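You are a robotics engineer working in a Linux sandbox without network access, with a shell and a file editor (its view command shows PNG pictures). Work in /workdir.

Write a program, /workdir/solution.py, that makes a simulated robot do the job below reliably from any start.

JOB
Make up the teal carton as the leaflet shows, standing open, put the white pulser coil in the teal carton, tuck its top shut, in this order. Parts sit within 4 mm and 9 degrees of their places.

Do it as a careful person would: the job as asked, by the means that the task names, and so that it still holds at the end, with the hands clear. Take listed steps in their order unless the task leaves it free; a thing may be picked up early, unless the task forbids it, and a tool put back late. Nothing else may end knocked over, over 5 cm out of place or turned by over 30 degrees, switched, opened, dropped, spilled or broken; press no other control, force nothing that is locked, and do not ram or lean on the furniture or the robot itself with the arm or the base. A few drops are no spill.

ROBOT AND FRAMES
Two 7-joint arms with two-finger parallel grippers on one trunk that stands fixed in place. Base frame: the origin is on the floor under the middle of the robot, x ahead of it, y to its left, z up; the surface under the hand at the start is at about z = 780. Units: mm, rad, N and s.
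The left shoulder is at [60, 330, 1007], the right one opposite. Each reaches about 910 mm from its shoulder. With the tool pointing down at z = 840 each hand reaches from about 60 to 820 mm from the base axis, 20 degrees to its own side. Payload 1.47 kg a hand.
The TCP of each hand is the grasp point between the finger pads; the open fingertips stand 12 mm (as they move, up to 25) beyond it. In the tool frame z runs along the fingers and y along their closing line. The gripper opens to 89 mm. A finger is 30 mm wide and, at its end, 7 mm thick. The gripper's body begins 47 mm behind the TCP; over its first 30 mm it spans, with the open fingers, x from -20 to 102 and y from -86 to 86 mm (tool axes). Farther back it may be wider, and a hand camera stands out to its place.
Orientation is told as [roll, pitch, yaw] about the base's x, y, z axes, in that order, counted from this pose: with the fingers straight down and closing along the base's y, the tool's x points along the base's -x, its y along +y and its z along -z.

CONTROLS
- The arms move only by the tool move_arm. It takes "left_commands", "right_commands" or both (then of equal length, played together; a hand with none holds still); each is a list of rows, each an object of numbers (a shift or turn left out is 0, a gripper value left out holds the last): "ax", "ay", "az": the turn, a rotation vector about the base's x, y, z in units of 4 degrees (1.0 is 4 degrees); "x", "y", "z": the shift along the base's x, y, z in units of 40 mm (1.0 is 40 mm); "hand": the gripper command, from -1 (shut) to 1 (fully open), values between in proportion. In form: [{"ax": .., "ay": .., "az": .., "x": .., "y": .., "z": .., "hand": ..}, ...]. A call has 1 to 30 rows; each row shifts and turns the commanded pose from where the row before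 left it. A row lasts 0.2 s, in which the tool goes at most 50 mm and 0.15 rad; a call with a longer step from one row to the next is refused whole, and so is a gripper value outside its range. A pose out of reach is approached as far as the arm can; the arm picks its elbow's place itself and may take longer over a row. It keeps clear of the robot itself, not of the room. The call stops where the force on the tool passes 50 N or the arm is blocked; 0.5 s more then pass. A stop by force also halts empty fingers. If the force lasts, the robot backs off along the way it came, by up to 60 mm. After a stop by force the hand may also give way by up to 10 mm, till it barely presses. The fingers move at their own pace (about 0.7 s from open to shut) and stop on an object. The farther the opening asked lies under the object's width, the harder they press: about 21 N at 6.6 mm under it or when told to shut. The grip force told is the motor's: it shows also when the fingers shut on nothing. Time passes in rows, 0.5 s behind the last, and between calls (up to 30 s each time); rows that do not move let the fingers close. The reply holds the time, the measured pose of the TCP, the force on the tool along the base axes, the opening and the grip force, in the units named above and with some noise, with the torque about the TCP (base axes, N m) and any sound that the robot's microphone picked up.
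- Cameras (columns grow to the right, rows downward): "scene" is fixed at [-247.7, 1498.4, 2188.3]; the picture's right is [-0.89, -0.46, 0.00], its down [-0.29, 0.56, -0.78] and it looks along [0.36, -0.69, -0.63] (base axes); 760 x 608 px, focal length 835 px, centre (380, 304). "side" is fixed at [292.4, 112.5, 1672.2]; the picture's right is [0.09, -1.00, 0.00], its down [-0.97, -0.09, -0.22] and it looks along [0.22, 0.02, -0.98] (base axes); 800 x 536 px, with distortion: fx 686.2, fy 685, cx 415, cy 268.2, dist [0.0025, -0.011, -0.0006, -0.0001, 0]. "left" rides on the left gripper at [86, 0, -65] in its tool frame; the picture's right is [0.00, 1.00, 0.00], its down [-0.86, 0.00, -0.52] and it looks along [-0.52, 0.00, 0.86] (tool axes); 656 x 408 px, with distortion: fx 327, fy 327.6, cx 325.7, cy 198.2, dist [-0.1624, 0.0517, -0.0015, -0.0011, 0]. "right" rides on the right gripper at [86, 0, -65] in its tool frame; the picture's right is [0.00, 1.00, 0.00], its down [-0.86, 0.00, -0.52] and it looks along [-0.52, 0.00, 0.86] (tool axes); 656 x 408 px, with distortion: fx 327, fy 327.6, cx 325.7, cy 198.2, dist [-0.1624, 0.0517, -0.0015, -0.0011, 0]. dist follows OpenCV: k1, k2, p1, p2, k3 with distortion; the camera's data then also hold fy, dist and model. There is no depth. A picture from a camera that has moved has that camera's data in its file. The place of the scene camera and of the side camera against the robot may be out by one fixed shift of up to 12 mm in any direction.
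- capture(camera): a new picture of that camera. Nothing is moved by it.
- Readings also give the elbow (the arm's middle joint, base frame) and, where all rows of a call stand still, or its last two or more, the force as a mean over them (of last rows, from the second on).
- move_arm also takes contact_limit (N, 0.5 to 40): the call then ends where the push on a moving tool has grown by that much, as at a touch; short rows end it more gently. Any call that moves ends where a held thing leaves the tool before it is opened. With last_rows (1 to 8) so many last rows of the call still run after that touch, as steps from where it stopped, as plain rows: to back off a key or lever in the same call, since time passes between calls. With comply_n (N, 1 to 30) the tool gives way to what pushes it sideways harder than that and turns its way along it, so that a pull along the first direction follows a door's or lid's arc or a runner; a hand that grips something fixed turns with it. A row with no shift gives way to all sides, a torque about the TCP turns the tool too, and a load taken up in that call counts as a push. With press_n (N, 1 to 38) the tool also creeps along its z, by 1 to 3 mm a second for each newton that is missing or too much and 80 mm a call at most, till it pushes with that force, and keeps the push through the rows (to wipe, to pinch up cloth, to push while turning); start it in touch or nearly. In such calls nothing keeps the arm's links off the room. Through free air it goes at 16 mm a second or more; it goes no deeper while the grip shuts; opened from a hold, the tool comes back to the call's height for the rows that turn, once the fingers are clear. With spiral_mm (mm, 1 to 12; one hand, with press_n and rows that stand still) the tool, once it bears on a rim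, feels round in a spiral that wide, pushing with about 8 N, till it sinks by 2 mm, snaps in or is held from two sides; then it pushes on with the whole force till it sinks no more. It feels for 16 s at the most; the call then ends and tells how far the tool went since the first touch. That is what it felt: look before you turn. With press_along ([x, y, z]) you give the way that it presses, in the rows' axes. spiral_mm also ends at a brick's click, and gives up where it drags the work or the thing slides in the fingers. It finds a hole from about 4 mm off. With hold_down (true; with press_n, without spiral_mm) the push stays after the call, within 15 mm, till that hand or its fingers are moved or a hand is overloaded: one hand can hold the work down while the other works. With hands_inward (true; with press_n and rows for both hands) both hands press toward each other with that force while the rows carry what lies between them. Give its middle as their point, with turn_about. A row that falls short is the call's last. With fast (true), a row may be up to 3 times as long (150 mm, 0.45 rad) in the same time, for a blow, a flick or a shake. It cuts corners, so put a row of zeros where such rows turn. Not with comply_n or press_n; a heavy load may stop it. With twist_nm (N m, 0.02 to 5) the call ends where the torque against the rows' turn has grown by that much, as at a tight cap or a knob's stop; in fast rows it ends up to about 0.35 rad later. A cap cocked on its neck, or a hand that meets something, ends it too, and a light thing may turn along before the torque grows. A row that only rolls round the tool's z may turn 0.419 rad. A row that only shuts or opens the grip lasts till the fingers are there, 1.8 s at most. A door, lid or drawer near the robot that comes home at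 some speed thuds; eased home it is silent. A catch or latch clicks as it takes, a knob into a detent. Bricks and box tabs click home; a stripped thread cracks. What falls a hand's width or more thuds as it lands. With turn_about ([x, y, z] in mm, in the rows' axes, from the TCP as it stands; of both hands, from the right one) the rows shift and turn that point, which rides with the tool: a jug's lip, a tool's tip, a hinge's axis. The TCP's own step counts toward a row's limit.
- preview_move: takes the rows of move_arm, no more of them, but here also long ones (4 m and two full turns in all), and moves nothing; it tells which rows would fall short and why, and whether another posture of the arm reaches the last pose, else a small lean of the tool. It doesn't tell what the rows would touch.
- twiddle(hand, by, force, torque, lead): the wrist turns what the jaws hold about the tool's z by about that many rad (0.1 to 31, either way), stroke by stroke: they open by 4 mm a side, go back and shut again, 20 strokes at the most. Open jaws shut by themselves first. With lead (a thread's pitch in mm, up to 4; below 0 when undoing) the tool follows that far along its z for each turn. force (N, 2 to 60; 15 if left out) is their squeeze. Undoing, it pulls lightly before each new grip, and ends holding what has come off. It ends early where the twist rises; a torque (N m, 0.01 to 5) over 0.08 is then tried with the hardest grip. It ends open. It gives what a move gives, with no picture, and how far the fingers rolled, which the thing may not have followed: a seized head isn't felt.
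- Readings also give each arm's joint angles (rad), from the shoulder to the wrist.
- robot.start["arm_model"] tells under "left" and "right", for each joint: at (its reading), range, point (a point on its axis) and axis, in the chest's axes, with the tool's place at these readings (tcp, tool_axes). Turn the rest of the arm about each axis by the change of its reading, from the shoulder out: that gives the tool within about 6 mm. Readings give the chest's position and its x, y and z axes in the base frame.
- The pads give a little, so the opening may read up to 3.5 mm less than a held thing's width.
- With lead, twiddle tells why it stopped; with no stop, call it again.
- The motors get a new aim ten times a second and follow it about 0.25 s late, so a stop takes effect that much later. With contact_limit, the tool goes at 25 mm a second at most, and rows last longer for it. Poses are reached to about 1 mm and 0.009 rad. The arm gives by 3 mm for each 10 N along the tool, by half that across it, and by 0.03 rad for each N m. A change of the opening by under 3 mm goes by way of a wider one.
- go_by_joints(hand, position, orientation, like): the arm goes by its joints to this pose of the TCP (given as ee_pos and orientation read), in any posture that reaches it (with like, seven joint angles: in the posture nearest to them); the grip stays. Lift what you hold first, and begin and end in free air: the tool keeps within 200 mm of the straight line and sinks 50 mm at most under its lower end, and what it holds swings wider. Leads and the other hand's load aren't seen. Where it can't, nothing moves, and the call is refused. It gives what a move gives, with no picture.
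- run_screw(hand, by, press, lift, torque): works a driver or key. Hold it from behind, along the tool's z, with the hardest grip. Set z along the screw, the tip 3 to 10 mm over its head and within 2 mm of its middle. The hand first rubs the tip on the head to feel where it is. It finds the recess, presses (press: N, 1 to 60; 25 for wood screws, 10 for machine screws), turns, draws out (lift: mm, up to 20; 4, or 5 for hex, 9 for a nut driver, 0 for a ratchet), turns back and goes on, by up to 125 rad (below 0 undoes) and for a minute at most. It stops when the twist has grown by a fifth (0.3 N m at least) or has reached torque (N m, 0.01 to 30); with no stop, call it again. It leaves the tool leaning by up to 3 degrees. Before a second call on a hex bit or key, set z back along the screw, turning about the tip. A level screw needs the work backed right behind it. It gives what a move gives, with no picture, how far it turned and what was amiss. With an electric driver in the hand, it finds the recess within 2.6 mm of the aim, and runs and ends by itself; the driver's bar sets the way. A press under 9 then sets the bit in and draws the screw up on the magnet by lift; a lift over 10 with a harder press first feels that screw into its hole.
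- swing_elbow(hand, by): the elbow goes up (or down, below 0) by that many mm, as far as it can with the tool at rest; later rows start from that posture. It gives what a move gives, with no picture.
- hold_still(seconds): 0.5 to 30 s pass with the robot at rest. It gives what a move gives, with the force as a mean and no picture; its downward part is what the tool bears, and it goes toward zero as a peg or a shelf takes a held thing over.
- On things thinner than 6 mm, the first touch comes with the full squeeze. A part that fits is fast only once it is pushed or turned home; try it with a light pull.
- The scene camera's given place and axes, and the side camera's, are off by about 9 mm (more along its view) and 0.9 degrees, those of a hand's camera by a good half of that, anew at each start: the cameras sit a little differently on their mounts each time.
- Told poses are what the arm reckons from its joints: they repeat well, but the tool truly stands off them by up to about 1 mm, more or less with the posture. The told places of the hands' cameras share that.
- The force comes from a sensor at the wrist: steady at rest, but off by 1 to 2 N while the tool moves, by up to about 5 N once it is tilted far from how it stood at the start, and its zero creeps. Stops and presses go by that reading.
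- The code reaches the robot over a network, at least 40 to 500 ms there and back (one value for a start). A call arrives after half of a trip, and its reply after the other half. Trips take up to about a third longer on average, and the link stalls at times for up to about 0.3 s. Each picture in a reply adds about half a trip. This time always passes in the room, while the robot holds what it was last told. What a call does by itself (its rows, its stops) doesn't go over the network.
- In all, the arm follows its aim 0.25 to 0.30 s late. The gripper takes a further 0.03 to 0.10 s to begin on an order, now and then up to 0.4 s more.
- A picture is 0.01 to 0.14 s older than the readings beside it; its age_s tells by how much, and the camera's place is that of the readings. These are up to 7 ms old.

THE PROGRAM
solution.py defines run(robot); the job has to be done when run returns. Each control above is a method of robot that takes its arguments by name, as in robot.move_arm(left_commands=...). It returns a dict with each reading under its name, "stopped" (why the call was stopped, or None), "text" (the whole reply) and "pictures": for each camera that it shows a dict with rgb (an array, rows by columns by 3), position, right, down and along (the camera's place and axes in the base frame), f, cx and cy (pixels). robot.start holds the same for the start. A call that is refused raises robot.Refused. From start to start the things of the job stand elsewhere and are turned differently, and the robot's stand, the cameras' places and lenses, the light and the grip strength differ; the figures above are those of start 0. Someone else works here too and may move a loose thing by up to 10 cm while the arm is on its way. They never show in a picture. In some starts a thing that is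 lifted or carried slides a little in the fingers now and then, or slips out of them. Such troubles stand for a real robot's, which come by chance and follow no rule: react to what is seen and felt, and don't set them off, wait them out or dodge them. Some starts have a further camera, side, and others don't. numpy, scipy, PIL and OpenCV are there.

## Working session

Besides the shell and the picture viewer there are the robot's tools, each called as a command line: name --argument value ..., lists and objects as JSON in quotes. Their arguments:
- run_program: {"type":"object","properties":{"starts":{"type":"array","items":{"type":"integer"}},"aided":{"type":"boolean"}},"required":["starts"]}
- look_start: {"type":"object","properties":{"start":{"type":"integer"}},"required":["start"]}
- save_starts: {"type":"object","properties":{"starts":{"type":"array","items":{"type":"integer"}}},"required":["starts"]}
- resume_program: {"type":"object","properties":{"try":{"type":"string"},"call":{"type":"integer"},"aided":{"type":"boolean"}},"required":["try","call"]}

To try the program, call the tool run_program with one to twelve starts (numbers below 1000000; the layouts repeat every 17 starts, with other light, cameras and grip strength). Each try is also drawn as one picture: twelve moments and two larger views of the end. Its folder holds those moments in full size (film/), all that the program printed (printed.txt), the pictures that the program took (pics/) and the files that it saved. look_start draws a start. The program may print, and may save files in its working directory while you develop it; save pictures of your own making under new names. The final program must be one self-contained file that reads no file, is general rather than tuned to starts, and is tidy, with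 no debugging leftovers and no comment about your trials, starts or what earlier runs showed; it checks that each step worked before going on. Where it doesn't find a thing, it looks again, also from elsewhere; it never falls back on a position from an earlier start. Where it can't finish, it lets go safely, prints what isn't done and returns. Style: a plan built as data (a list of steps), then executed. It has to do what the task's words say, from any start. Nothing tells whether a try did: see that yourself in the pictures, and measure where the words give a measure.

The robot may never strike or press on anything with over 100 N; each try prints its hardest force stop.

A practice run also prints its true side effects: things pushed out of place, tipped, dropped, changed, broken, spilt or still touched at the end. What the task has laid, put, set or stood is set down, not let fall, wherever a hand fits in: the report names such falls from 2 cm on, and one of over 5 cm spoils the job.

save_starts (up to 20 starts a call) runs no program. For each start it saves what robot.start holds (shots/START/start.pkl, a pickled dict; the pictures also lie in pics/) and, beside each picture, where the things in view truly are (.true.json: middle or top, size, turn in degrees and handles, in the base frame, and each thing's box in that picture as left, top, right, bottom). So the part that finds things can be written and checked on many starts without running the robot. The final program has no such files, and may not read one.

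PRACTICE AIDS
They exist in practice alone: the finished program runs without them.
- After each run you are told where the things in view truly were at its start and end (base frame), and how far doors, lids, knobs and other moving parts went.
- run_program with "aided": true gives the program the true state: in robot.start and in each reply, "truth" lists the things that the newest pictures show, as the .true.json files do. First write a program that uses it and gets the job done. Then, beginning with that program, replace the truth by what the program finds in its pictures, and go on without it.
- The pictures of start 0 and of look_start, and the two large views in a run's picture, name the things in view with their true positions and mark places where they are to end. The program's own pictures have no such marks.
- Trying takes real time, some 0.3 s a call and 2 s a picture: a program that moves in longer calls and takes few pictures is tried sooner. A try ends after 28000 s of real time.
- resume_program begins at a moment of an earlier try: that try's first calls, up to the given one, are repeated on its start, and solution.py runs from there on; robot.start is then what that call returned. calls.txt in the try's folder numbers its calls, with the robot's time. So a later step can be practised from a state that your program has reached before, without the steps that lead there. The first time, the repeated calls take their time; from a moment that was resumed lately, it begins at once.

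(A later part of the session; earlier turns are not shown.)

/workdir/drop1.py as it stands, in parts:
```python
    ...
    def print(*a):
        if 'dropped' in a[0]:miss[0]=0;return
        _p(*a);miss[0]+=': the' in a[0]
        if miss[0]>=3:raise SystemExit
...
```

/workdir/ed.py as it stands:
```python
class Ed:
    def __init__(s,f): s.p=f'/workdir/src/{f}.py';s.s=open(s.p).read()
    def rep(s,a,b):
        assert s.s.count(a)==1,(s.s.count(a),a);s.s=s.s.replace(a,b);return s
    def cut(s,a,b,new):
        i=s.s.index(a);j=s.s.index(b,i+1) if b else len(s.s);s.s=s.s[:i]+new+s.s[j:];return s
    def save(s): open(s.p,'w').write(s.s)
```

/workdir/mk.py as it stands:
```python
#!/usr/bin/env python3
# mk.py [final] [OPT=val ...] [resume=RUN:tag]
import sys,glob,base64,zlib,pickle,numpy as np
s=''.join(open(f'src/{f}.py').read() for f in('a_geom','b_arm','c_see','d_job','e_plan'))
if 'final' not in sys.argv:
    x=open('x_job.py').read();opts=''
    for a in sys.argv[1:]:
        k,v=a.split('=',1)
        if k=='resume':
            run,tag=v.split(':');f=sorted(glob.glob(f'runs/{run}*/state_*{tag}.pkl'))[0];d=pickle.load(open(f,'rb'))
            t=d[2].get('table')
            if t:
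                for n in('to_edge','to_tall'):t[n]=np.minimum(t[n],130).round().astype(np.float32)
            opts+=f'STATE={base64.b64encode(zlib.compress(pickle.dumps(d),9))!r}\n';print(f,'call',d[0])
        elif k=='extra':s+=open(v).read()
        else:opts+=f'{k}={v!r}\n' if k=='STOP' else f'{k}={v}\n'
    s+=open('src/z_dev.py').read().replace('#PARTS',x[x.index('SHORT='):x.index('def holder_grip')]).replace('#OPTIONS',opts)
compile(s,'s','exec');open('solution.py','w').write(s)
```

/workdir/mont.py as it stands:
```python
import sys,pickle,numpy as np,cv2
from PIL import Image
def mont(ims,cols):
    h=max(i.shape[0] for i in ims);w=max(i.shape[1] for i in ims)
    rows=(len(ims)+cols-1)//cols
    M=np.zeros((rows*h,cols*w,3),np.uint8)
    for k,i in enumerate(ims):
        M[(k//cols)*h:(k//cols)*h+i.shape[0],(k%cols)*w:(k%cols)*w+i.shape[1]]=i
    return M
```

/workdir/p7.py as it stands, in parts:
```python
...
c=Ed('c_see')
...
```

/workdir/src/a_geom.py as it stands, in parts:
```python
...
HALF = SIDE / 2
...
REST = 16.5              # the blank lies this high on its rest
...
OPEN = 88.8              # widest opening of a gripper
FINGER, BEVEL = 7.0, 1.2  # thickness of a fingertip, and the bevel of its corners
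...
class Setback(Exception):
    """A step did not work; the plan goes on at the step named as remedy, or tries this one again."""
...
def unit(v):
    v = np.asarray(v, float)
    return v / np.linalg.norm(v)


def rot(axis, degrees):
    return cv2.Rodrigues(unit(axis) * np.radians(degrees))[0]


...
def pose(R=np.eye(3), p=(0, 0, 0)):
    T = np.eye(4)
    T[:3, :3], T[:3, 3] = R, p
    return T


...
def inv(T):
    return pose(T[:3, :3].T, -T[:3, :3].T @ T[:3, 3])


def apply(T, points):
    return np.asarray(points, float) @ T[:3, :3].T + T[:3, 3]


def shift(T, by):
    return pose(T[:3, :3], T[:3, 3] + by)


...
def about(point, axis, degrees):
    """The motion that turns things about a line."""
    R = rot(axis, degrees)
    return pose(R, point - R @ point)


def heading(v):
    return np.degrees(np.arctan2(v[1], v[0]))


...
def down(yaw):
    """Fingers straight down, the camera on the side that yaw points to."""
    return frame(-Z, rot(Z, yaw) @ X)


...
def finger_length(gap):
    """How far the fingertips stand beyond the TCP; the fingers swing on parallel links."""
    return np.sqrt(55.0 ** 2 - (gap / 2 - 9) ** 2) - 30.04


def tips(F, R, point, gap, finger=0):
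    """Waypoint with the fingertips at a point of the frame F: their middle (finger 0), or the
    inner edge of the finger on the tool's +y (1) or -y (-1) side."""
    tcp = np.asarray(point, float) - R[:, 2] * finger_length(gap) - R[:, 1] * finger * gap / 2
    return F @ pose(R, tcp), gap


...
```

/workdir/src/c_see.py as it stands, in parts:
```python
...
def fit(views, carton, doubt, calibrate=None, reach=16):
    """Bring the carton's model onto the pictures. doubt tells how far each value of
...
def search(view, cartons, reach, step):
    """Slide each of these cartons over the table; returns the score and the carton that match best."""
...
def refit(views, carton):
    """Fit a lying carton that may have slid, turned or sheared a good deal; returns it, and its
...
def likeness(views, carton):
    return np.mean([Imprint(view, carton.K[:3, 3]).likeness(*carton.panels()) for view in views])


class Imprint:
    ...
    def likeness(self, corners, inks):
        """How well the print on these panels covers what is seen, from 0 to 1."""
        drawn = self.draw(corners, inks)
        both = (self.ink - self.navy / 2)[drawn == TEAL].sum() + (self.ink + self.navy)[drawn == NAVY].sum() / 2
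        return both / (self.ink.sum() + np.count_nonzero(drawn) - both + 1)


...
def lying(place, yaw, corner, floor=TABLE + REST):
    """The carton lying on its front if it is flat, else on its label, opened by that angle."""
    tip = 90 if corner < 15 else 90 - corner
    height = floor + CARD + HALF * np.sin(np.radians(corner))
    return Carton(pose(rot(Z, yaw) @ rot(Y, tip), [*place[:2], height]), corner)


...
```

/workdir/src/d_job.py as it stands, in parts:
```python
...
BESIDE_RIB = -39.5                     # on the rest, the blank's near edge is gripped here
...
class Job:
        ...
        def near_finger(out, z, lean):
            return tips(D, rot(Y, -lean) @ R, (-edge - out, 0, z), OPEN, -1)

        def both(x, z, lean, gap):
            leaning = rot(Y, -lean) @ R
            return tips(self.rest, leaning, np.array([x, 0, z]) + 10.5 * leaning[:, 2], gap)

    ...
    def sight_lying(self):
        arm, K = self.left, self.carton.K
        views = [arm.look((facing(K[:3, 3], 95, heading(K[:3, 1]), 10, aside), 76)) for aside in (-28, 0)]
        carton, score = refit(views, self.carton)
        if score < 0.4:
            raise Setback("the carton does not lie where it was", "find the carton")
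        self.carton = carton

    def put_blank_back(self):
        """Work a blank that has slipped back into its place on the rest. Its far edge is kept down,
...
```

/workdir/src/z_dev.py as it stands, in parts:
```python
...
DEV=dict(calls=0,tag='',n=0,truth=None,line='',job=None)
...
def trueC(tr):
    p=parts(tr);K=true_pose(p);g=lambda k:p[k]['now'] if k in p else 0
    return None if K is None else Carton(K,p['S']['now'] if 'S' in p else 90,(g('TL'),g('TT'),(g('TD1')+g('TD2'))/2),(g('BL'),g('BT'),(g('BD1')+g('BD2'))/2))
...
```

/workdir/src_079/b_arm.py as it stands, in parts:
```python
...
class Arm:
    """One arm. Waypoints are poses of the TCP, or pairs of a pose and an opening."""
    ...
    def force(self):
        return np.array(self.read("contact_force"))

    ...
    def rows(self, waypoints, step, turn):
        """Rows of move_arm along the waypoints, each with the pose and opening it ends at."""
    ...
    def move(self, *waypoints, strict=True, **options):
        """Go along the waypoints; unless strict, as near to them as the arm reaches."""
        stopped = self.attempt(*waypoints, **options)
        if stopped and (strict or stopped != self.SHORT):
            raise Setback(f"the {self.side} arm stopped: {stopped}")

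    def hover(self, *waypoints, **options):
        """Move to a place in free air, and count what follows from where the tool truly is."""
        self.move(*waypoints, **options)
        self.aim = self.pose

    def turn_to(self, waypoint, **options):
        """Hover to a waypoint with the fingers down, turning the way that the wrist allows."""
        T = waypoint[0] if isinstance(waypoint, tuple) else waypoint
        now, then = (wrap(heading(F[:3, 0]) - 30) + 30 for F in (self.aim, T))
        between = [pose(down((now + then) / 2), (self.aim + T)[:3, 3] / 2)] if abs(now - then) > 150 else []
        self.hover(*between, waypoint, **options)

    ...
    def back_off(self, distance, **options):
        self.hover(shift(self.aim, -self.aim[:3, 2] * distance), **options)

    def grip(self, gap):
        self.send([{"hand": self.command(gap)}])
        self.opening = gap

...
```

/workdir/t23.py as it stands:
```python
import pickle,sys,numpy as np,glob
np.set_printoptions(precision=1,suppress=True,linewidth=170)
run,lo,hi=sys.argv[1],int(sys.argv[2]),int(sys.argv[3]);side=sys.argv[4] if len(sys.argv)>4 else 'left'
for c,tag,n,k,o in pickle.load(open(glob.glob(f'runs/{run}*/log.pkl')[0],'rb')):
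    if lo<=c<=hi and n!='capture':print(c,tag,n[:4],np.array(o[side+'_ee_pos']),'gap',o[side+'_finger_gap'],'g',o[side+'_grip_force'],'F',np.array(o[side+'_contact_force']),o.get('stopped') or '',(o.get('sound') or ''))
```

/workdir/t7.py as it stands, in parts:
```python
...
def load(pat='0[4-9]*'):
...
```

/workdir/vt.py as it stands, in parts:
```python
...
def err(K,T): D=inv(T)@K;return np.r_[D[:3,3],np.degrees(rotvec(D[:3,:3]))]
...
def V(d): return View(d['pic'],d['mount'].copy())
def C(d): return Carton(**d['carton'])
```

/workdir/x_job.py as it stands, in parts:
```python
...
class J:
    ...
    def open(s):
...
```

```bash
cd /workdir && head -c 1500 runs/082_start43/printed.txt; echo; python3 t23.py 082 42 62 | cut -c1-150
```

```text
41 lift_carton: refit 0.60 k0 S21 tilt-0 [0,0,-1,0,-1,0] edges [[-4,17],[81,32]]S24 [[-3,17],[82,32]]S21
lift the carton: the carton has folded flat again
47 put_blank_back: edges [[-34,20],[54,15]]S0 [[-34,20],[54,16]]S0 edges [[-44,20],[43,15]]S0 [[-44,20],[44,16]]S0
73 lift_carton: refit -0.00 k0 S-0 tilt-10 [99,-5,-13,24,-88,-8]
lift the carton: the carton does not lie where it was
79 find_carton: short [560. 226. 983.] 48 [ 11. -49. -12.] [0.6 1.1 0.3 0.4 0.2 1.6 1.5] short [493. 249. 968.] 168 [ 76. -71.   1.] [0.5 1.1 0.4 0.5 0.1 1.5 1.5] short [761. 117. 968.] -94 [-181.   56.    3.] [0.5 1.1 0.4 0.4 0.1 1.6 1.5] short [758. 185. 983.] 36 [-178.  -13.  -15.] [0.5 1.2 0.4 0.4 0.1 1.6 1.5] short [698. 221. 968.] 156 [-118.  -49.    1.] [0.5 1.1 0.4 0.4 0.1 1.6 1.5] locate 0.00 k0 S-0 tilt0 [311,419,202,0,0,0] short [ 579.  172. 1000.] -44 [ -1.  -1. -27.] [0.5 1.1 0.4 0.4 0.1 1.6 1.5] locate 0.20 k0 S-0 tilt0 [307,308,453,98,20,26] short [485.  77. 970.] -70 [ 32. -24.   0.] [ 0.   1.1  1.6  1.3 -1.4  2.  -3.1] short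 [782.  52. 968.] -98 [-258.    1.    2.] [ 0.   1.3  1.8  1.3 -1.6  2.  -3.1] short [785. 121. 983.] 32 [-260.  -68.  -14.] [ 0.   1.3  1.8  1.3 -1.6  2.  -3.1] short [727. 161. 968.] 152 [-203. -108.    1.] [ 0.   1.3  1.8  1.3 -1.6  2.  -3.1] locate 0.43 k0 S-0 tilt0 [298,344,285,-88,-18,15] short [ 524.   53. 1000.] -110 [  0.  -1. -27.] [ 0.   1.2  1.8  1.3 -1.5  2.  -3.1] short [723.  95. 962.] 89 [-10.   8.   3.] [ 0.3  1.1  0.2  0.4 -0.2  1.7  1.9]
f
42 lift_carton move [520.7 231.  906.4] gap 75.7 g 0.0 F [-0.2  0.2 -0.1]  
44 lift_carton move [564.3 225.  916.1] gap 75.7 g 0.1 F [-0.3  0.1 -0.2]  
46 lift_carton move [564.3 225.  916.1] gap 75.7 g 0.1 F [-0.1  0.  -0.3]  
47 lift_carton move [565.6 233.8 965.8] gap 75.7 g 0.0 F [ 0.1  0.1 -0.5]  
48 put_blank_back move [638.8 224.1 848.1] gap 0.0 g 18.3 F [ 0.2 -0.2  0.3]  
49 put_blank_back move [599.1 230.2 816.9] gap 0.0 g 18.4 F [1.3 0.2 1.2]  
50 put_blank_back move [599.1 230.1 886.1] gap 0.0 g 18.1 F [ 0.2 -0.1  0.2]  
51 put_blank_back move [505.6 232.6 893. ] gap 76.0 g 0.1 F [-0.1 -0.2  0. ]  
53 put_blank_back move [551.  228.5 903.6] gap 76.0 g 0.1 F [ 0.  -0.1 -0.4]  
55 put_blank_back move [612.2 226.8 831.5] gap 0.0 g 17.0 F [ 0.5 -0.1  0.2]  
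56 put_blank_back move [599.6 228.5 816.3] gap 0.0 g 17.4 F [ 0.3 -0.2  0.6]  
57 put_blank_back move [599.1 228.5 885.5] gap 0.0 g 17.7 F [ 0.2  0.  -0.1]  
58 put_blank_back move [506.8 232.9 884.5] gap 76.0 g 0.0 F [ 0.1 -0.1  0. ]  
60 put_blank_back move [550.9 228.  894.6] gap 76.0 g 0.1 F [ 0.1  0.1 -0.2]  
62 open_blank move [544.9 237.4 838.9] gap 88.5 g 0.1 F [ 0.2  0.2 -0.3]  
```

View /workdir/runs/082_start43/film.png

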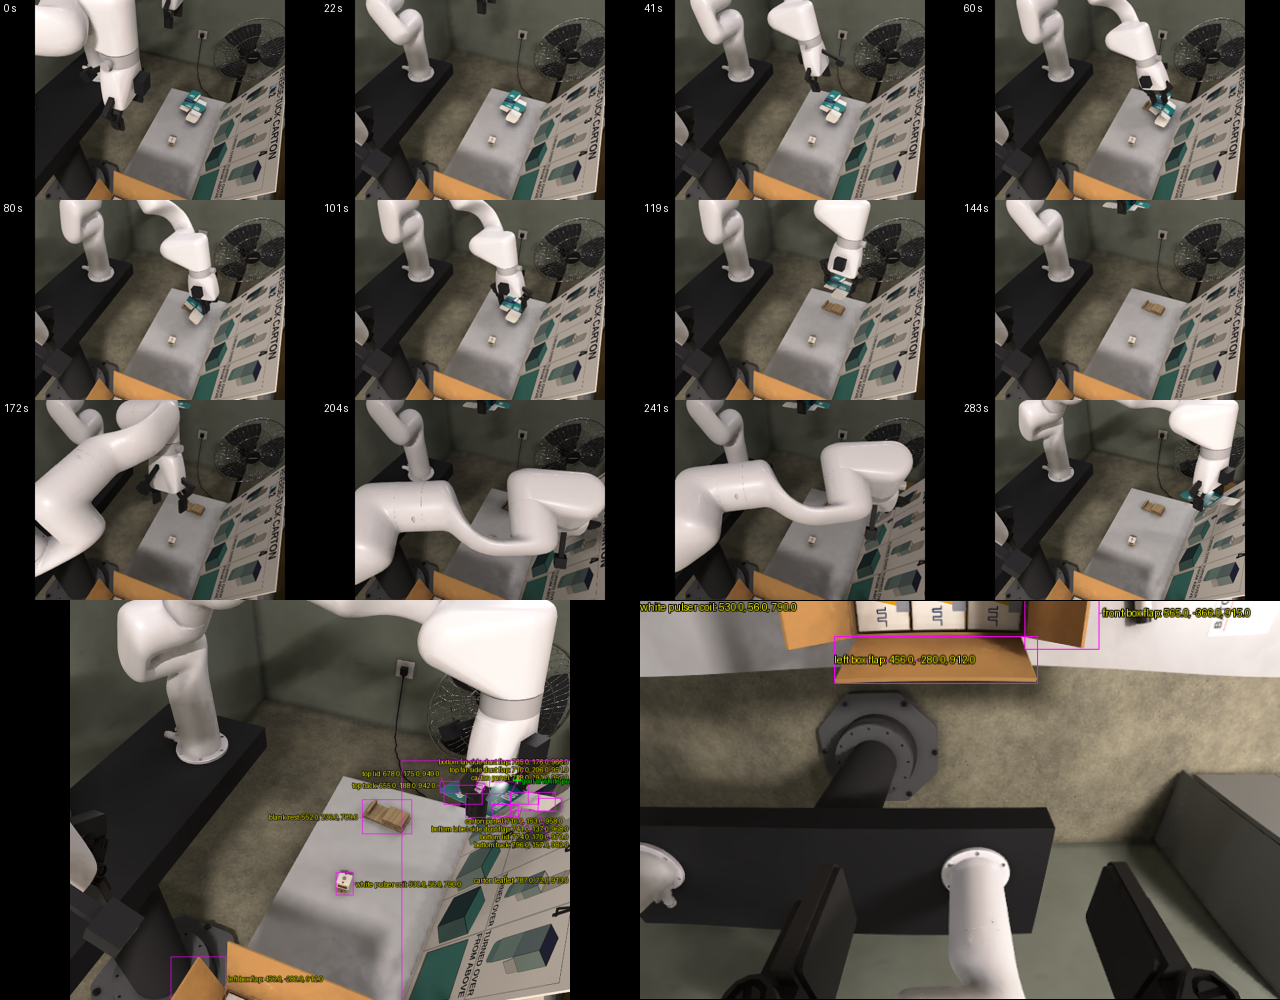

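```bash
cd /workdir && cat > probe6.py <<'EOF'


def hook():
    _a=Arm.attempt
    def attempt(s,*w,step=40,turn=.13,**o):
        if DEV['tag']!='put_blank_back' or 'contact_limit' not in o:return _a(s,*w,step=step,turn=turn,**o)
        rest=DEV['job'].rest
        for _,T,g in s.rows(w,4,turn):
            r=_a(s,(T,g),**o);c=trueC(s.link.reading['truth']);p=apply(inv(rest)@s.pose,(0,-s.gap/2-7,finger_length(s.gap)))
            print('tip',p[::2].round(),'S%.0f'%c.corner,apply(inv(rest),c.edges)[:,::2].round().ravel(),'F',s.force[::2],r or '')
            if r:return r
    Arm.attempt=attempt
EOF
./mk.py resume=079_start43:lift_carton STOP=put_blank_back extra=probe6.py
```

```text
runs/079_start43/state_0041_lift_carton.pkl call 41
```

resume_program --try "079_start43" --call 41 --aided true

```text
start 43: the program ran to its end; ended at 96 s after 29 calls; force stops 0; side effects: none; picture: runs/083_start43/film.png
truly, at the start (base frame, mm): white pulser coil middle [530.0, 56.0, 790.0], turned 94.0 degrees; teal carton top [571.0, 212.0, 819.0], turned 171.0 degrees; back box flap middle [565.0, -194.0, 915.0], turned to -18.0 degrees (shut 90.0, open -18.0); left box flap middle [456.0, -280.0, 912.0], turned to -18.0 degrees (shut 90.0, open -18.0); sealed carton middle [495.0, -233.0, 850.0], turned 0.0 degrees; sealed carton middle [542.0, -233.0, 850.0], turned 0.0 degrees; sealed carton middle [588.0, -233.0, 850.0], turned 0.0 degrees; sealed carton middle [495.0, -280.0, 850.0], turned 0.0 degrees; sealed carton middle [542.0, -280.0, 850.0], turned 0.0 degrees; top tuck middle [542.0, 311.0, 802.0], turned to 0.0 degrees (shut 90.0, open 0.0); sealed carton middle [635.0, -233.0, 850.0], turned 0.0 degrees; top lid middle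 [538.0, 283.0, 802.0], turned to 0.0 degrees (shut 90.0, open 0.0); sealed carton middle [588.0, -280.0, 850.0], turned 0.0 degrees; carton panel middle [531.0, 239.0, 802.0], turned to 6.0 degrees (shut 0.0, open 90.0); sealed carton middle [495.0, -326.0, 850.0], turned 0.0 degrees; side panel middle [531.0, 239.0, 799.0], turned to 6.0 degrees (shut 0.0, open 90.0)
truly, at the end (base frame, mm): white pulser coil middle [530.0, 56.0, 790.0], turned 94.0 degrees; teal carton top [619.0, 206.0, 809.0], turned 171.0 degrees; carton panel middle [574.0, 233.0, 804.0], turned to -0.0 degrees (shut 0.0, open 90.0); bottom label-side dust flap middle [568.0, 202.0, 803.0], turned to -0.0 degrees (shut 90.0, open 0.0); top lid middle [581.0, 277.0, 803.0], turned to 1.3 degrees (shut 90.0, open 0.0); blank rest middle [552.0, 236.0, 789.0], turned -99.0 degrees; carton panel middle [615.0, 227.0, 789.0], turned to -0.0 degrees (shut 0.0, open 90.0); top tuck middle [585.0, 305.0, 803.0], turned to 0.1 degrees (shut 90.0, open 0.0); bottom far-side dust flap middle [611.0, 195.0, 788.0], turned to 0.0 degrees (shut 90.0, open 0.0); bottom lid middle [608.0, 183.0, 788.0], turned to -0.1 degrees (shut 90.0, open 0.0); top far-side dust flap middle [619.0, 259.0, 789.0], turned to 0.0 degrees (shut 90.0, open 0.0); bottom tuck middle [603.0, 156.0, 788.0], turned to -0.0 degrees (shut 90.0, open 0.0); left box flap middle [456.0, -280.0, 912.0], turned to -18.0 degrees (shut 90.0, open -18.0); carton leaflet middle [744.0, 62.0, 913.0], turned -92.0 degrees; front box flap middle [565.0, -366.0, 915.0], turned to -18.0 degrees (shut 90.0, open -18.0); sealed carton middle [495.0, -280.0, 850.0], turned 0.0 degrees
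truly, parts that move: back box flap turns from 90 (shut) to -18 (open) degrees: -18 at the start, -18 to -18 on the way, -18 at the end; left box flap turns from 90 (shut) to -18 (open) degrees: -18 at the start, -18 to -18 on the way, -18 at the end; top tuck turns from 90 (shut) to 0 (open) degrees: 0 at the start, 0 to 0.1 on the way, 0.1 at the end; top lid turns from 90 (shut) to 0 (open) degrees: 0 at the start, 0 to 1.4 on the way, 1.3 at the end; carton panel turns from 0 (shut) to 90 (open) degrees: 6 at the start, 6 to 6 on the way, 6 at the end; side panel turns from 0 (shut) to 90 (open) degrees: 6 at the start, -0 to 34.7 on the way, -0 at the end; carton panel turns from 0 (shut) to 90 (open) degrees: 20.6 at the start, 20.6 to 20.6 on the way, 20.6 at the end; carton panel turns from 0 (shut) to 90 (open) degrees: 20.6 at the start, 20.6 to 20.6 on the way, 20.6 at the end
41 lift_carton: refit 0.60 k0 S21 tilt-0 [0,0,-1,0,-1,0] edges [[-4,17],[81,32]]S24 [[-3,17],[82,32]]S21
lift the carton: the carton has folded flat again
tip [86. 38.] S21 [-3. 17. 82. 32.] F [-0.1  0. ] 
tip [86. 35.] S21 [-3. 17. 82. 32.] F [0.2 0. ] 
tip [86. 30.] S21 [-3. 17. 82. 32.] F [-0.2 -0.2] 
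tip [86. 26.] S21 [-3. 21. 83. 28.] F [0.2 0. ] 
tip [82. 27.] S34 [ 24.  33. 102.   1.] F [ 0.  -0.2] 
tip [81. 23.] S35 [ 24.  33. 102.   1.] F [ 0.1 -0.3] 
tip [78. 20.] S32 [ 23.  33. 102.   1.] F [0.1 0. ] 
tip [77. 17.] S24 [ 21.  31. 102.   1.] F [0.1 0. ] 
tip [75. 14.] S16 [ 19.  29. 102.   1.] F [ 0.1 -0.1] 
tip [73. 11.] S8 [ 17.  27. 101.   1.] F [0.2 0.1] 
tip [70. 11.] S6 [15. 28. 99.  1.] F [ 0.2 -0.1] 
tip [66. 11.] S2 [13. 27. 97.  1.] F [0.2 0. ] 
tip [62. 11.] S1 [13. 26. 97.  1.] F [0.2 0. ] 
tip [58. 11.] S-0 [11. 27. 94.  0.] F [0.4 0.4] 
tip [55. 12.] S-0 [ 8. 29. 91.  1.] F [1.3 1.5] 
tip [51. 12.] S-0 [ 4. 30. 87.  1.] F [1.7 2.2] 
tip [47. 13.] S-0 [ 1. 30. 83.  1.] F [1.3 2.4] 
47 put_blank_back: refit -0.01 k0 S-0 tilt0 [0,3,-32,-13,-30,13]
calls 70 t 96
```

```bash
cd /workdir && cat > e5.py <<'EOF'
from ed import Ed
e=Ed('d_job')
e.cut('    def put_blank_back(self):','    def lift_carton','''    def put_blank_back(self):
        """Push a blank that has slipped back into its place on the rest."""
        def finger(side, *stops):
            return [tips(self.rest, rot(Y, 12 * side) @ down(90), (x, near[1], z), OPEN, side) for x, z in stops]

        arm = self.left
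        for _ in range(4):
            near, far = apply(inv(self.rest), self.carton.edges)
            if abs(near[1]) > 25 or near[0] < -65 or far[2] < 10:
                raise Setback("the flat carton has fallen off its rest", "find the carton")
            if near[0] < BESIDE_RIB - 1 and near[2] > REST:
                return "open the blank"
            if near[2] < REST - 3:     # a nudge frees the near edge from behind the rest's rib
                x, _, z = place = near + 26 * rot(Y, -self.carton.corner / 2) @ unit(far - near)
                path = finger(-1, (x - 12, z + 60), (x - 7, z + 20), (x - 6, z + 1), (x + 7, z + 1), (x + 4, z + 6))
                place = self.carton.K[:3, 3]
            else:                      # the pad draws the far edge down, so that the near one clears the rib
                x = far[0]
                path = finger(1, (x - 15, 85), (x + 3, 40), (x + 3, 14), (x - 2, 14), (45, 7), (49, 9))
                place = self.rest[:3, 3]
            arm.hover(*path[:2], step=20)
            arm.attempt(*path[2:], step=3, contact_limit=3)
            arm.hover(shift(arm.aim, 70 * Z), step=15)
            self.carton = lying(place, heading(self.rest[:3, 0]), self.carton.corner)
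            self.sight_lying()
        raise Setback("the flat carton does not go back into its place")

'''.replace('x, _, z = place = near','x, _, z = near'))
e.rep('''        arm.attempt(both(22, 57, 12, 37)''','''        if arm.gap > 80:
            arm.move(near_finger(-push, -8, 0.5)[0], step=10, contact_limit=3)
            arm.grip(OPEN)
            arm.back_off(50, step=10)
            raise Setback("the flat carton does not open", "find the blank")
        arm.attempt(both(22, 57, 12, 37)''').save()
Ed('a_geom').rep('''FINGER, BEVEL = 7.0, 1.2  # thickness of a fingertip, and the bevel of its corners
''','''BEVEL = 1.2              # of the fingertips' corners
''').save()
EOF
python3 e5.py; sed -i 's/(0,-s.gap\/2-7,finger_length(s.gap))/(0,s.gap\/2*np.sign(-s.pose[2,1]),finger_length(s.gap))/; s/s.rows(w,4,turn)/s.rows(w,6,turn)/' probe6.py; ./mk.py resume=079_start43:lift_carton STOP=put_blank_back extra=probe6.py
```

```text
runs/079_start43/state_0041_lift_carton.pkl call 41
```

resume_program --try "079_start43" --call 41 --aided true

```text
start 43: the program ran to its end; ended at 140 s after 69 calls; force stops 0; side effects: none; picture: runs/084_start43/film.png
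truly, at the start (base frame, mm): white pulser coil middle [530.0, 56.0, 790.0], turned 94.0 degrees; teal carton top [571.0, 212.0, 819.0], turned 171.0 degrees; back box flap middle [565.0, -194.0, 915.0], turned to -18.0 degrees (shut 90.0, open -18.0); left box flap middle [456.0, -280.0, 912.0], turned to -18.0 degrees (shut 90.0, open -18.0); sealed carton middle [495.0, -233.0, 850.0], turned 0.0 degrees; sealed carton middle [542.0, -233.0, 850.0], turned 0.0 degrees; sealed carton middle [588.0, -233.0, 850.0], turned 0.0 degrees; sealed carton middle [495.0, -280.0, 850.0], turned 0.0 degrees; sealed carton middle [542.0, -280.0, 850.0], turned 0.0 degrees; top tuck middle [542.0, 311.0, 802.0], turned to 0.0 degrees (shut 90.0, open 0.0); sealed carton middle [635.0, -233.0, 850.0], turned 0.0 degrees; top lid middle [538.0, 283.0, 802.0], turned to 0.0 degrees (shut 90.0, open 0.0); sealed carton middle [588.0, -280.0, 850.0], turned 0.0 degrees; carton panel middle [531.0, 239.0, 802.0], turned to 6.0 degrees (shut 0.0, open 90.0); sealed carton middle [495.0, -326.0, 850.0], turned 0.0 degrees; side panel middle [531.0, 239.0, 799.0], turned to 6.0 degrees (shut 0.0, open 90.0)
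truly, at the end (base frame, mm): teal carton middle [576.0, 233.0, 796.0], turned 171.0 degrees; white pulser coil middle [530.0, 56.0, 790.0], turned 94.0 degrees; teal carton top [573.0, 213.0, 819.0], turned 171.0 degrees; carton panel middle [539.0, 239.0, 821.0], turned to 32.1 degrees (shut 0.0, open 90.0); side panel middle [536.0, 239.0, 808.0], turned to 32.1 degrees (shut 0.0, open 90.0); carton panel middle [579.0, 232.0, 809.0], turned to 32.1 degrees (shut 0.0, open 90.0); bottom label-side dust flap middle [530.0, 207.0, 809.0], turned to -0.0 degrees (shut 90.0, open 0.0); top lid middle [546.0, 283.0, 820.0], turned to 1.7 degrees (shut 90.0, open 0.0); bottom far-side dust flap middle [575.0, 200.0, 808.0], turned to 0.0 degrees (shut 90.0, open 0.0); top far-side dust flap middle [583.0, 264.0, 809.0], turned to 0.0 degrees (shut 90.0, open 0.0); bottom lid middle [569.0, 189.0, 796.0], turned to -1.0 degrees (shut 90.0, open 0.0); top tuck middle [550.0, 310.0, 819.0], turned to 0.1 degrees (shut 90.0, open 0.0); blank rest middle [554.0, 236.0, 789.0], turned -99.0 degrees; bottom tuck middle [565.0, 162.0, 795.0], turned to -0.0 degrees (shut 90.0, open 0.0); left box flap middle [456.0, -280.0, 912.0], turned to -18.0 degrees (shut 90.0, open -18.0); carton leaflet middle [744.0, 62.0, 913.0], turned -92.0 degrees
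truly, parts that move: back box flap turns from 90 (shut) to -18 (open) degrees: -18 at the start, -18 to -18 on the way, -18 at the end; left box flap turns from 90 (shut) to -18 (open) degrees: -18 at the start, -18 to -18 on the way, -18 at the end; top tuck turns from 90 (shut) to 0 (open) degrees: 0 at the start, 0 to 0.1 on the way, 0.1 at the end; top lid turns from 90 (shut) to 0 (open) degrees: 0 at the start, 0 to 1.7 on the way, 1.7 at the end; carton panel turns from 0 (shut) to 90 (open) degrees: 6 at the start, 6 to 6 on the way, 6 at the end; side panel turns from 0 (shut) to 90 (open) degrees: 6 at the start, 6 to 36.9 on the way, 32.1 at the end; carton panel turns from 0 (shut) to 90 (open) degrees: 20.6 at the start, 20.6 to 20.6 on the way, 20.6 at the end; carton panel turns from 0 (shut) to 90 (open) degrees: 20.6 at the start, 20.6 to 20.9 on the way, 20.9 at the end
in
tip [83. 34.] S21 [-3. 17. 82. 32.] F [ 0.1 -0.2] 
tip [83. 29.] S21 [-3. 17. 82. 32.] F [0.2 0. ] 
tip [83. 23.] S21 [-3. 17. 82. 32.] F [ 0.2 -0.1] 
tip [82. 18.] S21 [-3. 17. 82. 32.] F [ 0.3 -0.2] 
tip [82. 13.] S21 [-3. 17. 82. 32.] F [ 0.  -0.4] 
tip [78. 13.] S21 [-4. 17. 81. 32.] F [ 0.3 -0.4] 
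tip [71. 12.] S24 [-8. 17. 76. 35.] F [ 0.  -0.1] 
tip [66. 10.] S26 [-12.  17.  72.  36.] F [ 0.3 -0.2] 
tip [61.  9.] S27 [-17.  17.  66.  37.] F [ 0.2 -0.3] 
tip [55.  8.] S29 [-22.  17.  61.  38.] F [ 0.3 -0.3] 
tip [49.  7.] S30 [-26.  17.  56.  39.] F [ 0.2 -0.4] 
tip [44.  6.] S37 [-28.  17.  51.  43.] F [0.4 0.7] 
tip [47.  7.] S37 [-28.  17.  51.  43.] F [ 0.2 -0.3] 
tip [ 7. 45.] S36 [-18.  42.  62.  17.] F [0.1 0. ] 
tip [ 7. 38.] S25 [-22.  36.  62.  17.] F [0. 0.] 
tip [ 8. 32.] S19 [-24.  29.  62.  19.] F [ 0.1 -0.2] 
tip [13. 33.] S18 [-24.  31.  62.  17.] F [ 0.1 -0.1] 
tip [17. 32.] S18 [-24.  30.  62.  17.] F [0.2 0. ] 
tip [21. 33.] S18 [-24.  31.  62.  17.] F [ 0.1 -0.1] 
tip [18. 37.] S20 [-23.  32.  62.  17.] F [ 0.2 -0.2] 
tip [65. 35.] S20 [-23.  32.  62.  17.] F [ 0.2 -0.2] 
tip [64. 30.] S20 [-23.  32.  62.  17.] F [ 0.  -0.1] 
tip [65. 24.] S20 [-23.  32.  62.  17.] F [ 0.1 -0.2] 
tip [64. 19.] S20 [-23.  32.  62.  17.] F [ 0.3 -0.2] 
tip [65. 14.] S20 [-23.  32.  62.  17.] F [ 0.2 -0.1] 
tip [59. 14.] S23 [-25.  35.  60.  17.] F [ 0.3 -0.4] 
tip [55. 12.] S27 [-27.  37.  56.  17.] F [ 0.3 -0.3] 
tip [49.  9.] S29 [-32.  39.  51.  17.] F [ 0.3 -0.4] 
tip [45.  8.] S30 [-36.  39.  47.  17.] F [ 0.4 -0.4] 
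tip [48.  9.] S30 [-36.  39.  47.  17.] F [ 0.2 -0.5] 
tip [50. 35.] S30 [-35.  39.  47.  17.] F [ 0.6 -0.5] 
tip [49. 30.] S30 [-35.  39.  47.  17.] F [ 0.3 -0.7] 
tip [50. 25.] S30 [-35.  39.  47.  17.] F [ 0.3 -0.4] 
tip [50. 20.] S30 [-35.  39.  47.  17.] F [ 0.5 -0.3] 
tip [49. 14.] S30 [-35.  39.  47.  17.] F [ 0.1 -0.4] 
tip [44. 14.] S31 [-37.  39.  45.  17.] F [ 0.2 -0.5] 
tip [44. 11.] S31 [-37.  39.  44.  17.] F [ 0.2 -0.6] 
tip [44.  7.] S31 [-37.  39.  44.  17.] F [ 0.2 -0.3] 
tip [48. 10.] S32 [-35.  40.  46.  17.] F [ 0.2 -0.6] 
47 put_blank_back: refit 0.42 k3 S36 tilt-0 [15,3,7,2,-54,1] edges [[-1,10],[60,19]]S91 [[-18,42],[62,17]]S36 refit 0.57 k3 S20 tilt0 [0,0,0,0,0,0] edges [[-23,32],[62,16]]S21 [[-23,32],[62,17]]S20 refit 0.68 k3 S30 tilt-0 [1,0,0,0,1,0] edges [[-35,39],[47,16]]S30 [[-35,39],[47,17]]S30 refit 0.69 k3 S32 tilt0 [0,-1,0,0,1,0] edges [[-35,40],[46,16]]S31 [[-35,40],[46,17]]S32
calls 110 t 140
```

```bash
cd /workdir && cat > e6.py <<'EOF'
from ed import Ed
e=Ed('c_see')
e.cut('def refit(views','def likeness(views','''def refit(views, carton):
    """Fit a lying carton that may have slid, turned, sheared or rolled onto its next face;
    returns it, and its likeness to the pictures."""
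    shut, fits = carton.bottom[0] > 80, []
    corners = {max(carton.corner + shear, 6) for shear in (0, -20, -40, -65, 20)}
    for corner, rolled in [(carton.corner, False)] if shut else product(corners, (False, True)):
        shear = corner - carton.corner
        roll = -rolled * corner if carton.quarter % 2 else rolled * corner - shear
        rise = HALF * (np.sin(np.radians(corner)) - np.sin(np.radians(carton.corner)))
        K = shift(carton.K @ pose(rot(Y, roll)), rise * Z)
        guesses = [replace(carton, K=about(K[:3, 3], Z, turn) @ K, corner=corner) for turn in (-16, -8, 0, 8, 16)]
        doubt = (5, 5, 3, 2, 10, 5, 12 * (not shut), 6, 0, 6)
        fits.append(fit(views, search(views[0], guesses, 30, 3)[1], doubt))
    scores = [(share > 0.5) * likeness(views, found) - 0.002 * abs(found.corner - carton.corner)
              for found, share in fits]
    return fits[np.argmax(scores)][0], max(scores)


''').save()
e=Ed('d_job')
e.cut('    def put_blank_back(self):','    def lift_carton','''    def put_blank_back(self):
        """Push a blank that has slipped back into its place, where it lies on its front with the
        near edge raised. Its faces are not pressed: squashed flat, it would not open any more."""
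        def stroke(R, gap, finger, *stops):
            return [tips(self.rest, R, (x, 0, z), gap, finger) for x, z in stops]

        arm = self.left
        for _ in range(6):
            near, far = apply(inv(self.rest), self.carton.edges)
            (x, y, z), raised, by = far, near[2] > REST + 2.5, 0
            if abs(y) > 25 or near[0] < -65 or z < 10:
                raise Setback("the flat carton has fallen off its rest", "find the carton")
            if raised and x < 50:
                return "open the blank"
            if near[2] < REST - 3:             # free the near edge from behind the rest's rib
                path = stroke(down(0), 52, 0, *np.array([(-25, 70), (-25, 25), (-25, 4), (-9, 4), (-20, 4)]) + (near[0], 0))
            elif not raised and near[0] < -17:   # tip it over onto its front
                low = REST + 0.5 + 0.4 * (z - REST)
                path = stroke(down(90), 1, 0, (x - 2, 85), (x - 2, z + 8), (x - 2, low), (x - 2, z))
            else:
                by = 46 - x if raised else -23 - near[0]
                touch = x - 0.18 * (z - 12)
                path = stroke(rot(Y, 10) @ down(90), OPEN, 1, (x - 12, 85), (x + 3, 40), (x + 3, 12),
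                              (touch + by, 12), (x + by + 5, 12))
            arm.turn_to(path[0])
            arm.hover(path[1], step=20)
            arm.attempt(*path[2:], step=3, contact_limit=3)
            arm.hover(shift(arm.aim, 70 * Z), step=15)
            self.carton = replace(self.carton, K=shift(self.carton.K, by * self.rest[:3, 0]))
            self.sight_lying()
        raise Setback("the flat carton does not go back into its place")

''')
e.rep('''np.clip(BESIDE_RIB - apply(inv(self.rest), blank.edges)[0, 0], 1.5, 15)''','''np.clip(4.5 - apply(inv(self.rest), blank.K[:3, 3])[0], 1.5, 15)''')
e.rep('''BESIDE_RIB = -39.5                     # on the rest, the blank's near edge is gripped here
''','').save()
EOF
python3 e6.py; cat t40.py; time python3 t40.py 2>&1 | tail -45
```

```text
from vt import *
from multiprocessing import Pool
def job(r):
    fs=sorted(glob.glob(r+'/d_*_lift_carton.pkl'));out=[]
    for a,b in zip(fs[::2],fs[1::2]):
        ds=[pickle.load(open(f,'rb')) for f in(a,b)];T=trueC(ds[1]['truth']) or trueC(ds[0]['truth'])
        if not T or ds[0]['side']!='left':continue
        views=[V(d) for d in ds];carton=C(ds[0]);shut=carton.bottom[0]>80;res=[]
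        for shear in (0,) if shut else (0, -20, -40, -65, 20):
            sheared = carton.changed(np.r_[0, 0, 0, 0, -shear * (carton.quarter % 2 == 0), 0, shear, np.zeros(4)])
            guesses = [replace(sheared, K=about(carton.K[:3, 3], Z, turn) @ sheared.K) for turn in (-16, -8, 0, 8, 16)]
            c,q=fit(views, search(views[0], guesses, 30, 3)[1], (5, 5, 3, 2, 10, 5, 12 * (not shut), 6, 0, 6))
            l=np.mean([Imprint(view, c.K[:3, 3]).likeness(*c.panels()) for view in views])
            e=err(c.K,T.K);res.append((q,l,abs(e[:3]).max()<4 and abs(e[3:]).max()<10 and abs(c.corner-T.corner)<12,c.corner))
        out.append((a[5:-16],T.quarter,T.corner,carton.quarter,res))
    return out
R=[x for o in Pool(8).map(job,[r for r in sorted(glob.glob('runs/0[67]*'))]) for x in o]
pickle.dump(R,open('v/refit.pkl','wb'))
for n,k,S,kb,res in R:
    pick=lambda f:max(res,key=f)
    a,b,c=pick(lambda r:r[0]),pick(lambda r:r[1]),pick(lambda r:r[0]*r[1])
    if not(a[2] and b[2] and c[2]):print(n,f'k{k}/{kb} S{S:.0f}',' '.join(f"{q:.2f}/{l:.2f}/{s:.0f}{'*' if ok else ''}" for q,l,ok,s in res))
print(len(R),'good min',np.min([[r[0],r[1]] for x in R for r in [max(x[4],key=lambda r:r[0]*r[1])] if r[2]],0)*100)
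061_start14/d_0102 k0/0 S0 0.10/0.06/101 0.18/0.08/49 0.20/0.17/33 0.20/0.28/41 0.10/0.06/113
062_start14/d_0047 k3/3 S90 0.22/0.45/8 0.19/0.27/-8 0.24/0.19/-32 0.20/0.22/-55 0.25/0.36/35
065_start20/d_0043 k3/0 S73 0.26/0.19/90 0.24/0.22/61 0.22/0.27/64 0.17/0.25/29 0.15/0.17/118
065_start21/d_0043 k3/0 S64 0.32/0.29/93 0.23/0.35/58 0.21/0.38/61 0.14/0.47/23 0.41/0.31/116
073_start14/d_0031 k2/0 S93 0.55/0.18/86 0.52/0.17/83 0.41/0.12/36 0.42/0.11/17 0.56/0.18/86
075_start29/d_0043 k3/0 S80 0.28/0.27/93 0.58/0.26/100 0.26/0.17/47 0.26/0.16/35 0.34/0.23/109
075_start29/d_0068 k3/3 S80 0.66/0.70/80* 0.64/0.70/80* 0.72/0.60/40 0.11/0.48/19 0.67/0.70/80*
079_start41/d_0043 k0/0 S106 0.51/0.61/105* 0.54/0.47/71 0.41/0.36/53 0.40/0.25/23 0.51/0.61/105*
38 good min [51.3 49.7]
real	0m18.423s
user	0m34.814s
sys	0m0.672s
```

```bash
cd /workdir && cat > t45.py <<'EOF'
from vt import *
from multiprocessing import Pool
def job(r):
    fs=sorted(glob.glob(r+'/d_*_lift_carton.pkl')+glob.glob(r+'/d_*_put_blank_back.pkl'));out=[]
    for a,b in zip(fs[::2],fs[1::2]):
        ds=[pickle.load(open(f,'rb')) for f in(a,b)];T=trueC(ds[1]['truth']) or trueC(ds[0]['truth'])
        if not T or ds[0]['side']!='left' or T.K[2,3]>840:continue
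        t=time.process_time();c,q=refit([V(d) for d in ds],C(ds[0]));t=time.process_time()-t
        e=err(c.K,T.K);ok=abs(e[:3]).max()<4 and abs(e[3:]).max()<10 and abs(c.corner-T.corner)<12
        out.append((a[5:-16],T.quarter,T.corner,C(ds[0]).quarter,c.corner,q,ok,t))
    return out
R=[x for o in Pool(2).map(job,sorted(glob.glob('runs/0[678]*'))) for x in o]
for n,k,S,kb,s,q,ok,t in R:
    if not ok or q<.5 or k:print(n,f'k{k}/{kb} S{S:.0f} est{s:.0f} q{q:.2f}',ok)
print(len(R),np.mean([r[-1] for r in R]))
EOF
python3 t45.py
```

```text
060_start14/d_0047 k3/0 S24 est27 q0.57 True
061_start14/d_0047 k3/0 S24 est29 q0.58 True
062_start14/d_0047 k3/3 S90 est8 q-0.00 False
063_start14/d_0046 k3/3 S19 est18 q0.71 True
065_start20/d_0043 k3/0 S73 est72 q0.51 True
065_start20/d_0063 k3/3 S73 est72 q0.72 True
065_start21/d_0043 k3/0 S64 est84 q0.67 False
065_start21/d_0063 k3/3 S64 est63 q0.71 True
073_start14/d_0031 k2/0 S93 est86 q0.17 False
074_start14/d_0033 k3/0 S6 est9 q0.58 True
075_start29/d_0043 k3/0 S80 est80 q0.68 True
075_start29/d_0068 k3/3 S80 est80 q0.70 True
079_start40/d_0043 k0/0 S102 est101 q0.45 True
079_start48/d_0043 k0/0 S104 est79 q0.52 False
083_start43/d_0068_pu k0/0 S-0 est21 q-0.01 False
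084_start43/d_0064_pu k3/0 S36 est37 q0.68 True
084_start43/d_0077_pu k3/0 S20 est40 q0.57 False
084_start43/d_0093_pu k3/0 S30 est30 q0.68 True
084_start43/d_0108_pu k3/0 S32 est32 q0.69 True
47 1.4564524634255318
```

```bash
cd /workdir && cat > t46.py <<'EOF'
from vt import *
import vt
_f=vt.fit
for a in sys.argv[1:]:
    r,n=a.split(':');ds=[pickle.load(open(glob.glob(f'runs/{r}*/d_{int(n)+k:04d}*')[0],'rb')) for k in(0,2)];T=trueC(ds[1]['truth']);vs=[V(d) for d in ds]
    def f(views,c,*x):
        o,q=_f(views,c,*x);print(f'  k{c.quarter} {c.corner:.0f}->{o.corner:.0f} q{q:.2f} l{likeness(views,o):.2f}',err(o.K,T.K).round());return o,q
    vt.fit=f;print(a,T.quarter,T.corner,'true l',likeness(vs,T));refit(vs,C(ds[0]))
EOF
python3 t46.py 079_start48:43 065_start21:43 079_start40:43
```

```text
079_start48:43 0 104.0 true l 0.48184196613631847
  k0 70->102 q0.68 l0.50 [-1.  0. -0.  0.  3. -1.]
  k3 70->78 q0.35 l0.24 [ -0.   0.  -1.   1. 102.   3.]
  k0 110->103 q0.57 l0.48 [-0.  0. -0.  0. -0. -0.]
  k3 110->86 q0.27 l0.31 [ -3.  -0.  -1.  -0. 100.   4.]
  k0 50->79 q0.51 l0.54 [-10.   0.   1.   0.  24.  -0.]
  k3 50->50 q0.33 l0.23 [ 10.  -2.  -1.  -2. 101.   4.]
  k0 25->27 q0.16 l0.17 [ -5. -35. -19.   9.  70.  18.]
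  k3 25->39 q0.39 l0.23 [  9.  -8.  -6.  -5. 103.  -1.]
  k0 90->102 q0.68 l0.50 [-1.  0.  0.  0.  3. -1.]
  k3 90->75 q0.38 l0.24 [ -0.   2.   1.   4. 107.   2.]
065_start21:43 3 63.9 true l 0.7185443398282898
  k0 70->63 q0.24 l0.38 [  1.   1.  19.  -1. -62.   0.]
  k3 70->64 q0.96 l0.72 [-1. -0.  0. -0.  0. -1.]
  k0 110->115 q0.43 l0.26 [  -1.   -1.   -0.    3. -116.    4.]
  k3 110->94 q0.59 l0.67 [  1.  -0. -12.  -0.   0.  -2.]
  k0 50->61 q0.17 l0.36 [  2. -19.  20.   2. -65.   3.]
  k3 50->63 q0.95 l0.71 [-1. -0.  0. -0.  0. -1.]
  k0 25->34 q0.26 l0.36 [ 18. -10.  -2.   5. -31.   0.]
  k3 25->26 q0.14 l0.48 [ 10. -10.  11.  15.   1.  -2.]
  k0 90->93 q0.32 l0.29 [ -1.   2.   9.  -1. -91.  -1.]
  k3 90->84 q0.62 l0.68 [ 1. -0. -7. -0.  0. -1.]
079_start40:43 0 102.2 true l 0.5345449267448454
  k0 70->101 q0.72 l0.47 [-0. -1. -1. -0.  0.  0.]
  k3 70->70 q0.29 l0.20 [  3.  -0.  -1.   1. 102.   2.]
  k0 110->102 q0.74 l0.47 [-0. -1. -1. -0.  0.  0.]
  k3 110->107 q0.20 l0.21 [-8. -2. -2. -3. 98. 11.]
  k0 50->58 q0.36 l0.27 [-15.  -0.   6.   0.  45.  -0.]
  k3 50->68 q0.09 l0.04 [-32. -29.  -1.  -4. 116.   7.]
  k0 25->41 q0.23 l0.23 [  1. -20. -19. -10.  58.  -1.]
  k3 25->18 q0.21 l0.19 [  9. -14.  -4.   0. 109. -12.]
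  k0 90->101 q0.73 l0.47 [-0. -1. -1. -0.  0.  0.]
  k3 90->86 q0.20 l0.22 [-1. -0. -2. -2. 98. 11.]
```

```bash
cd /workdir && python3 - <<'EOF'
from ed import Ed
Ed('c_see').cut('    scores = [(share > 0.5)','def likeness(views','''    merits = [likeness(views, found) + share / 2 - abs(found.corner - carton.corner) / 1000 for found, share in fits]
    found, share = fits[np.argmax(merits)]
    return found, (share > 0.45) * likeness(views, found)


''').save()
EOF
python3 t45.py | grep -v True; ./mk.py resume=079_start43:lift_carton STOP=square
```

```text
062_start14/d_0047 k3/3 S90 est9 q0.00 False
073_start14/d_0031 k2/0 S93 est86 q0.18 False
083_start43/d_0068_pu k0/0 S-0 est2 q0.00 False
47 1.5287634099787237
runs/079_start43/state_0041_lift_carton.pkl call 41
```

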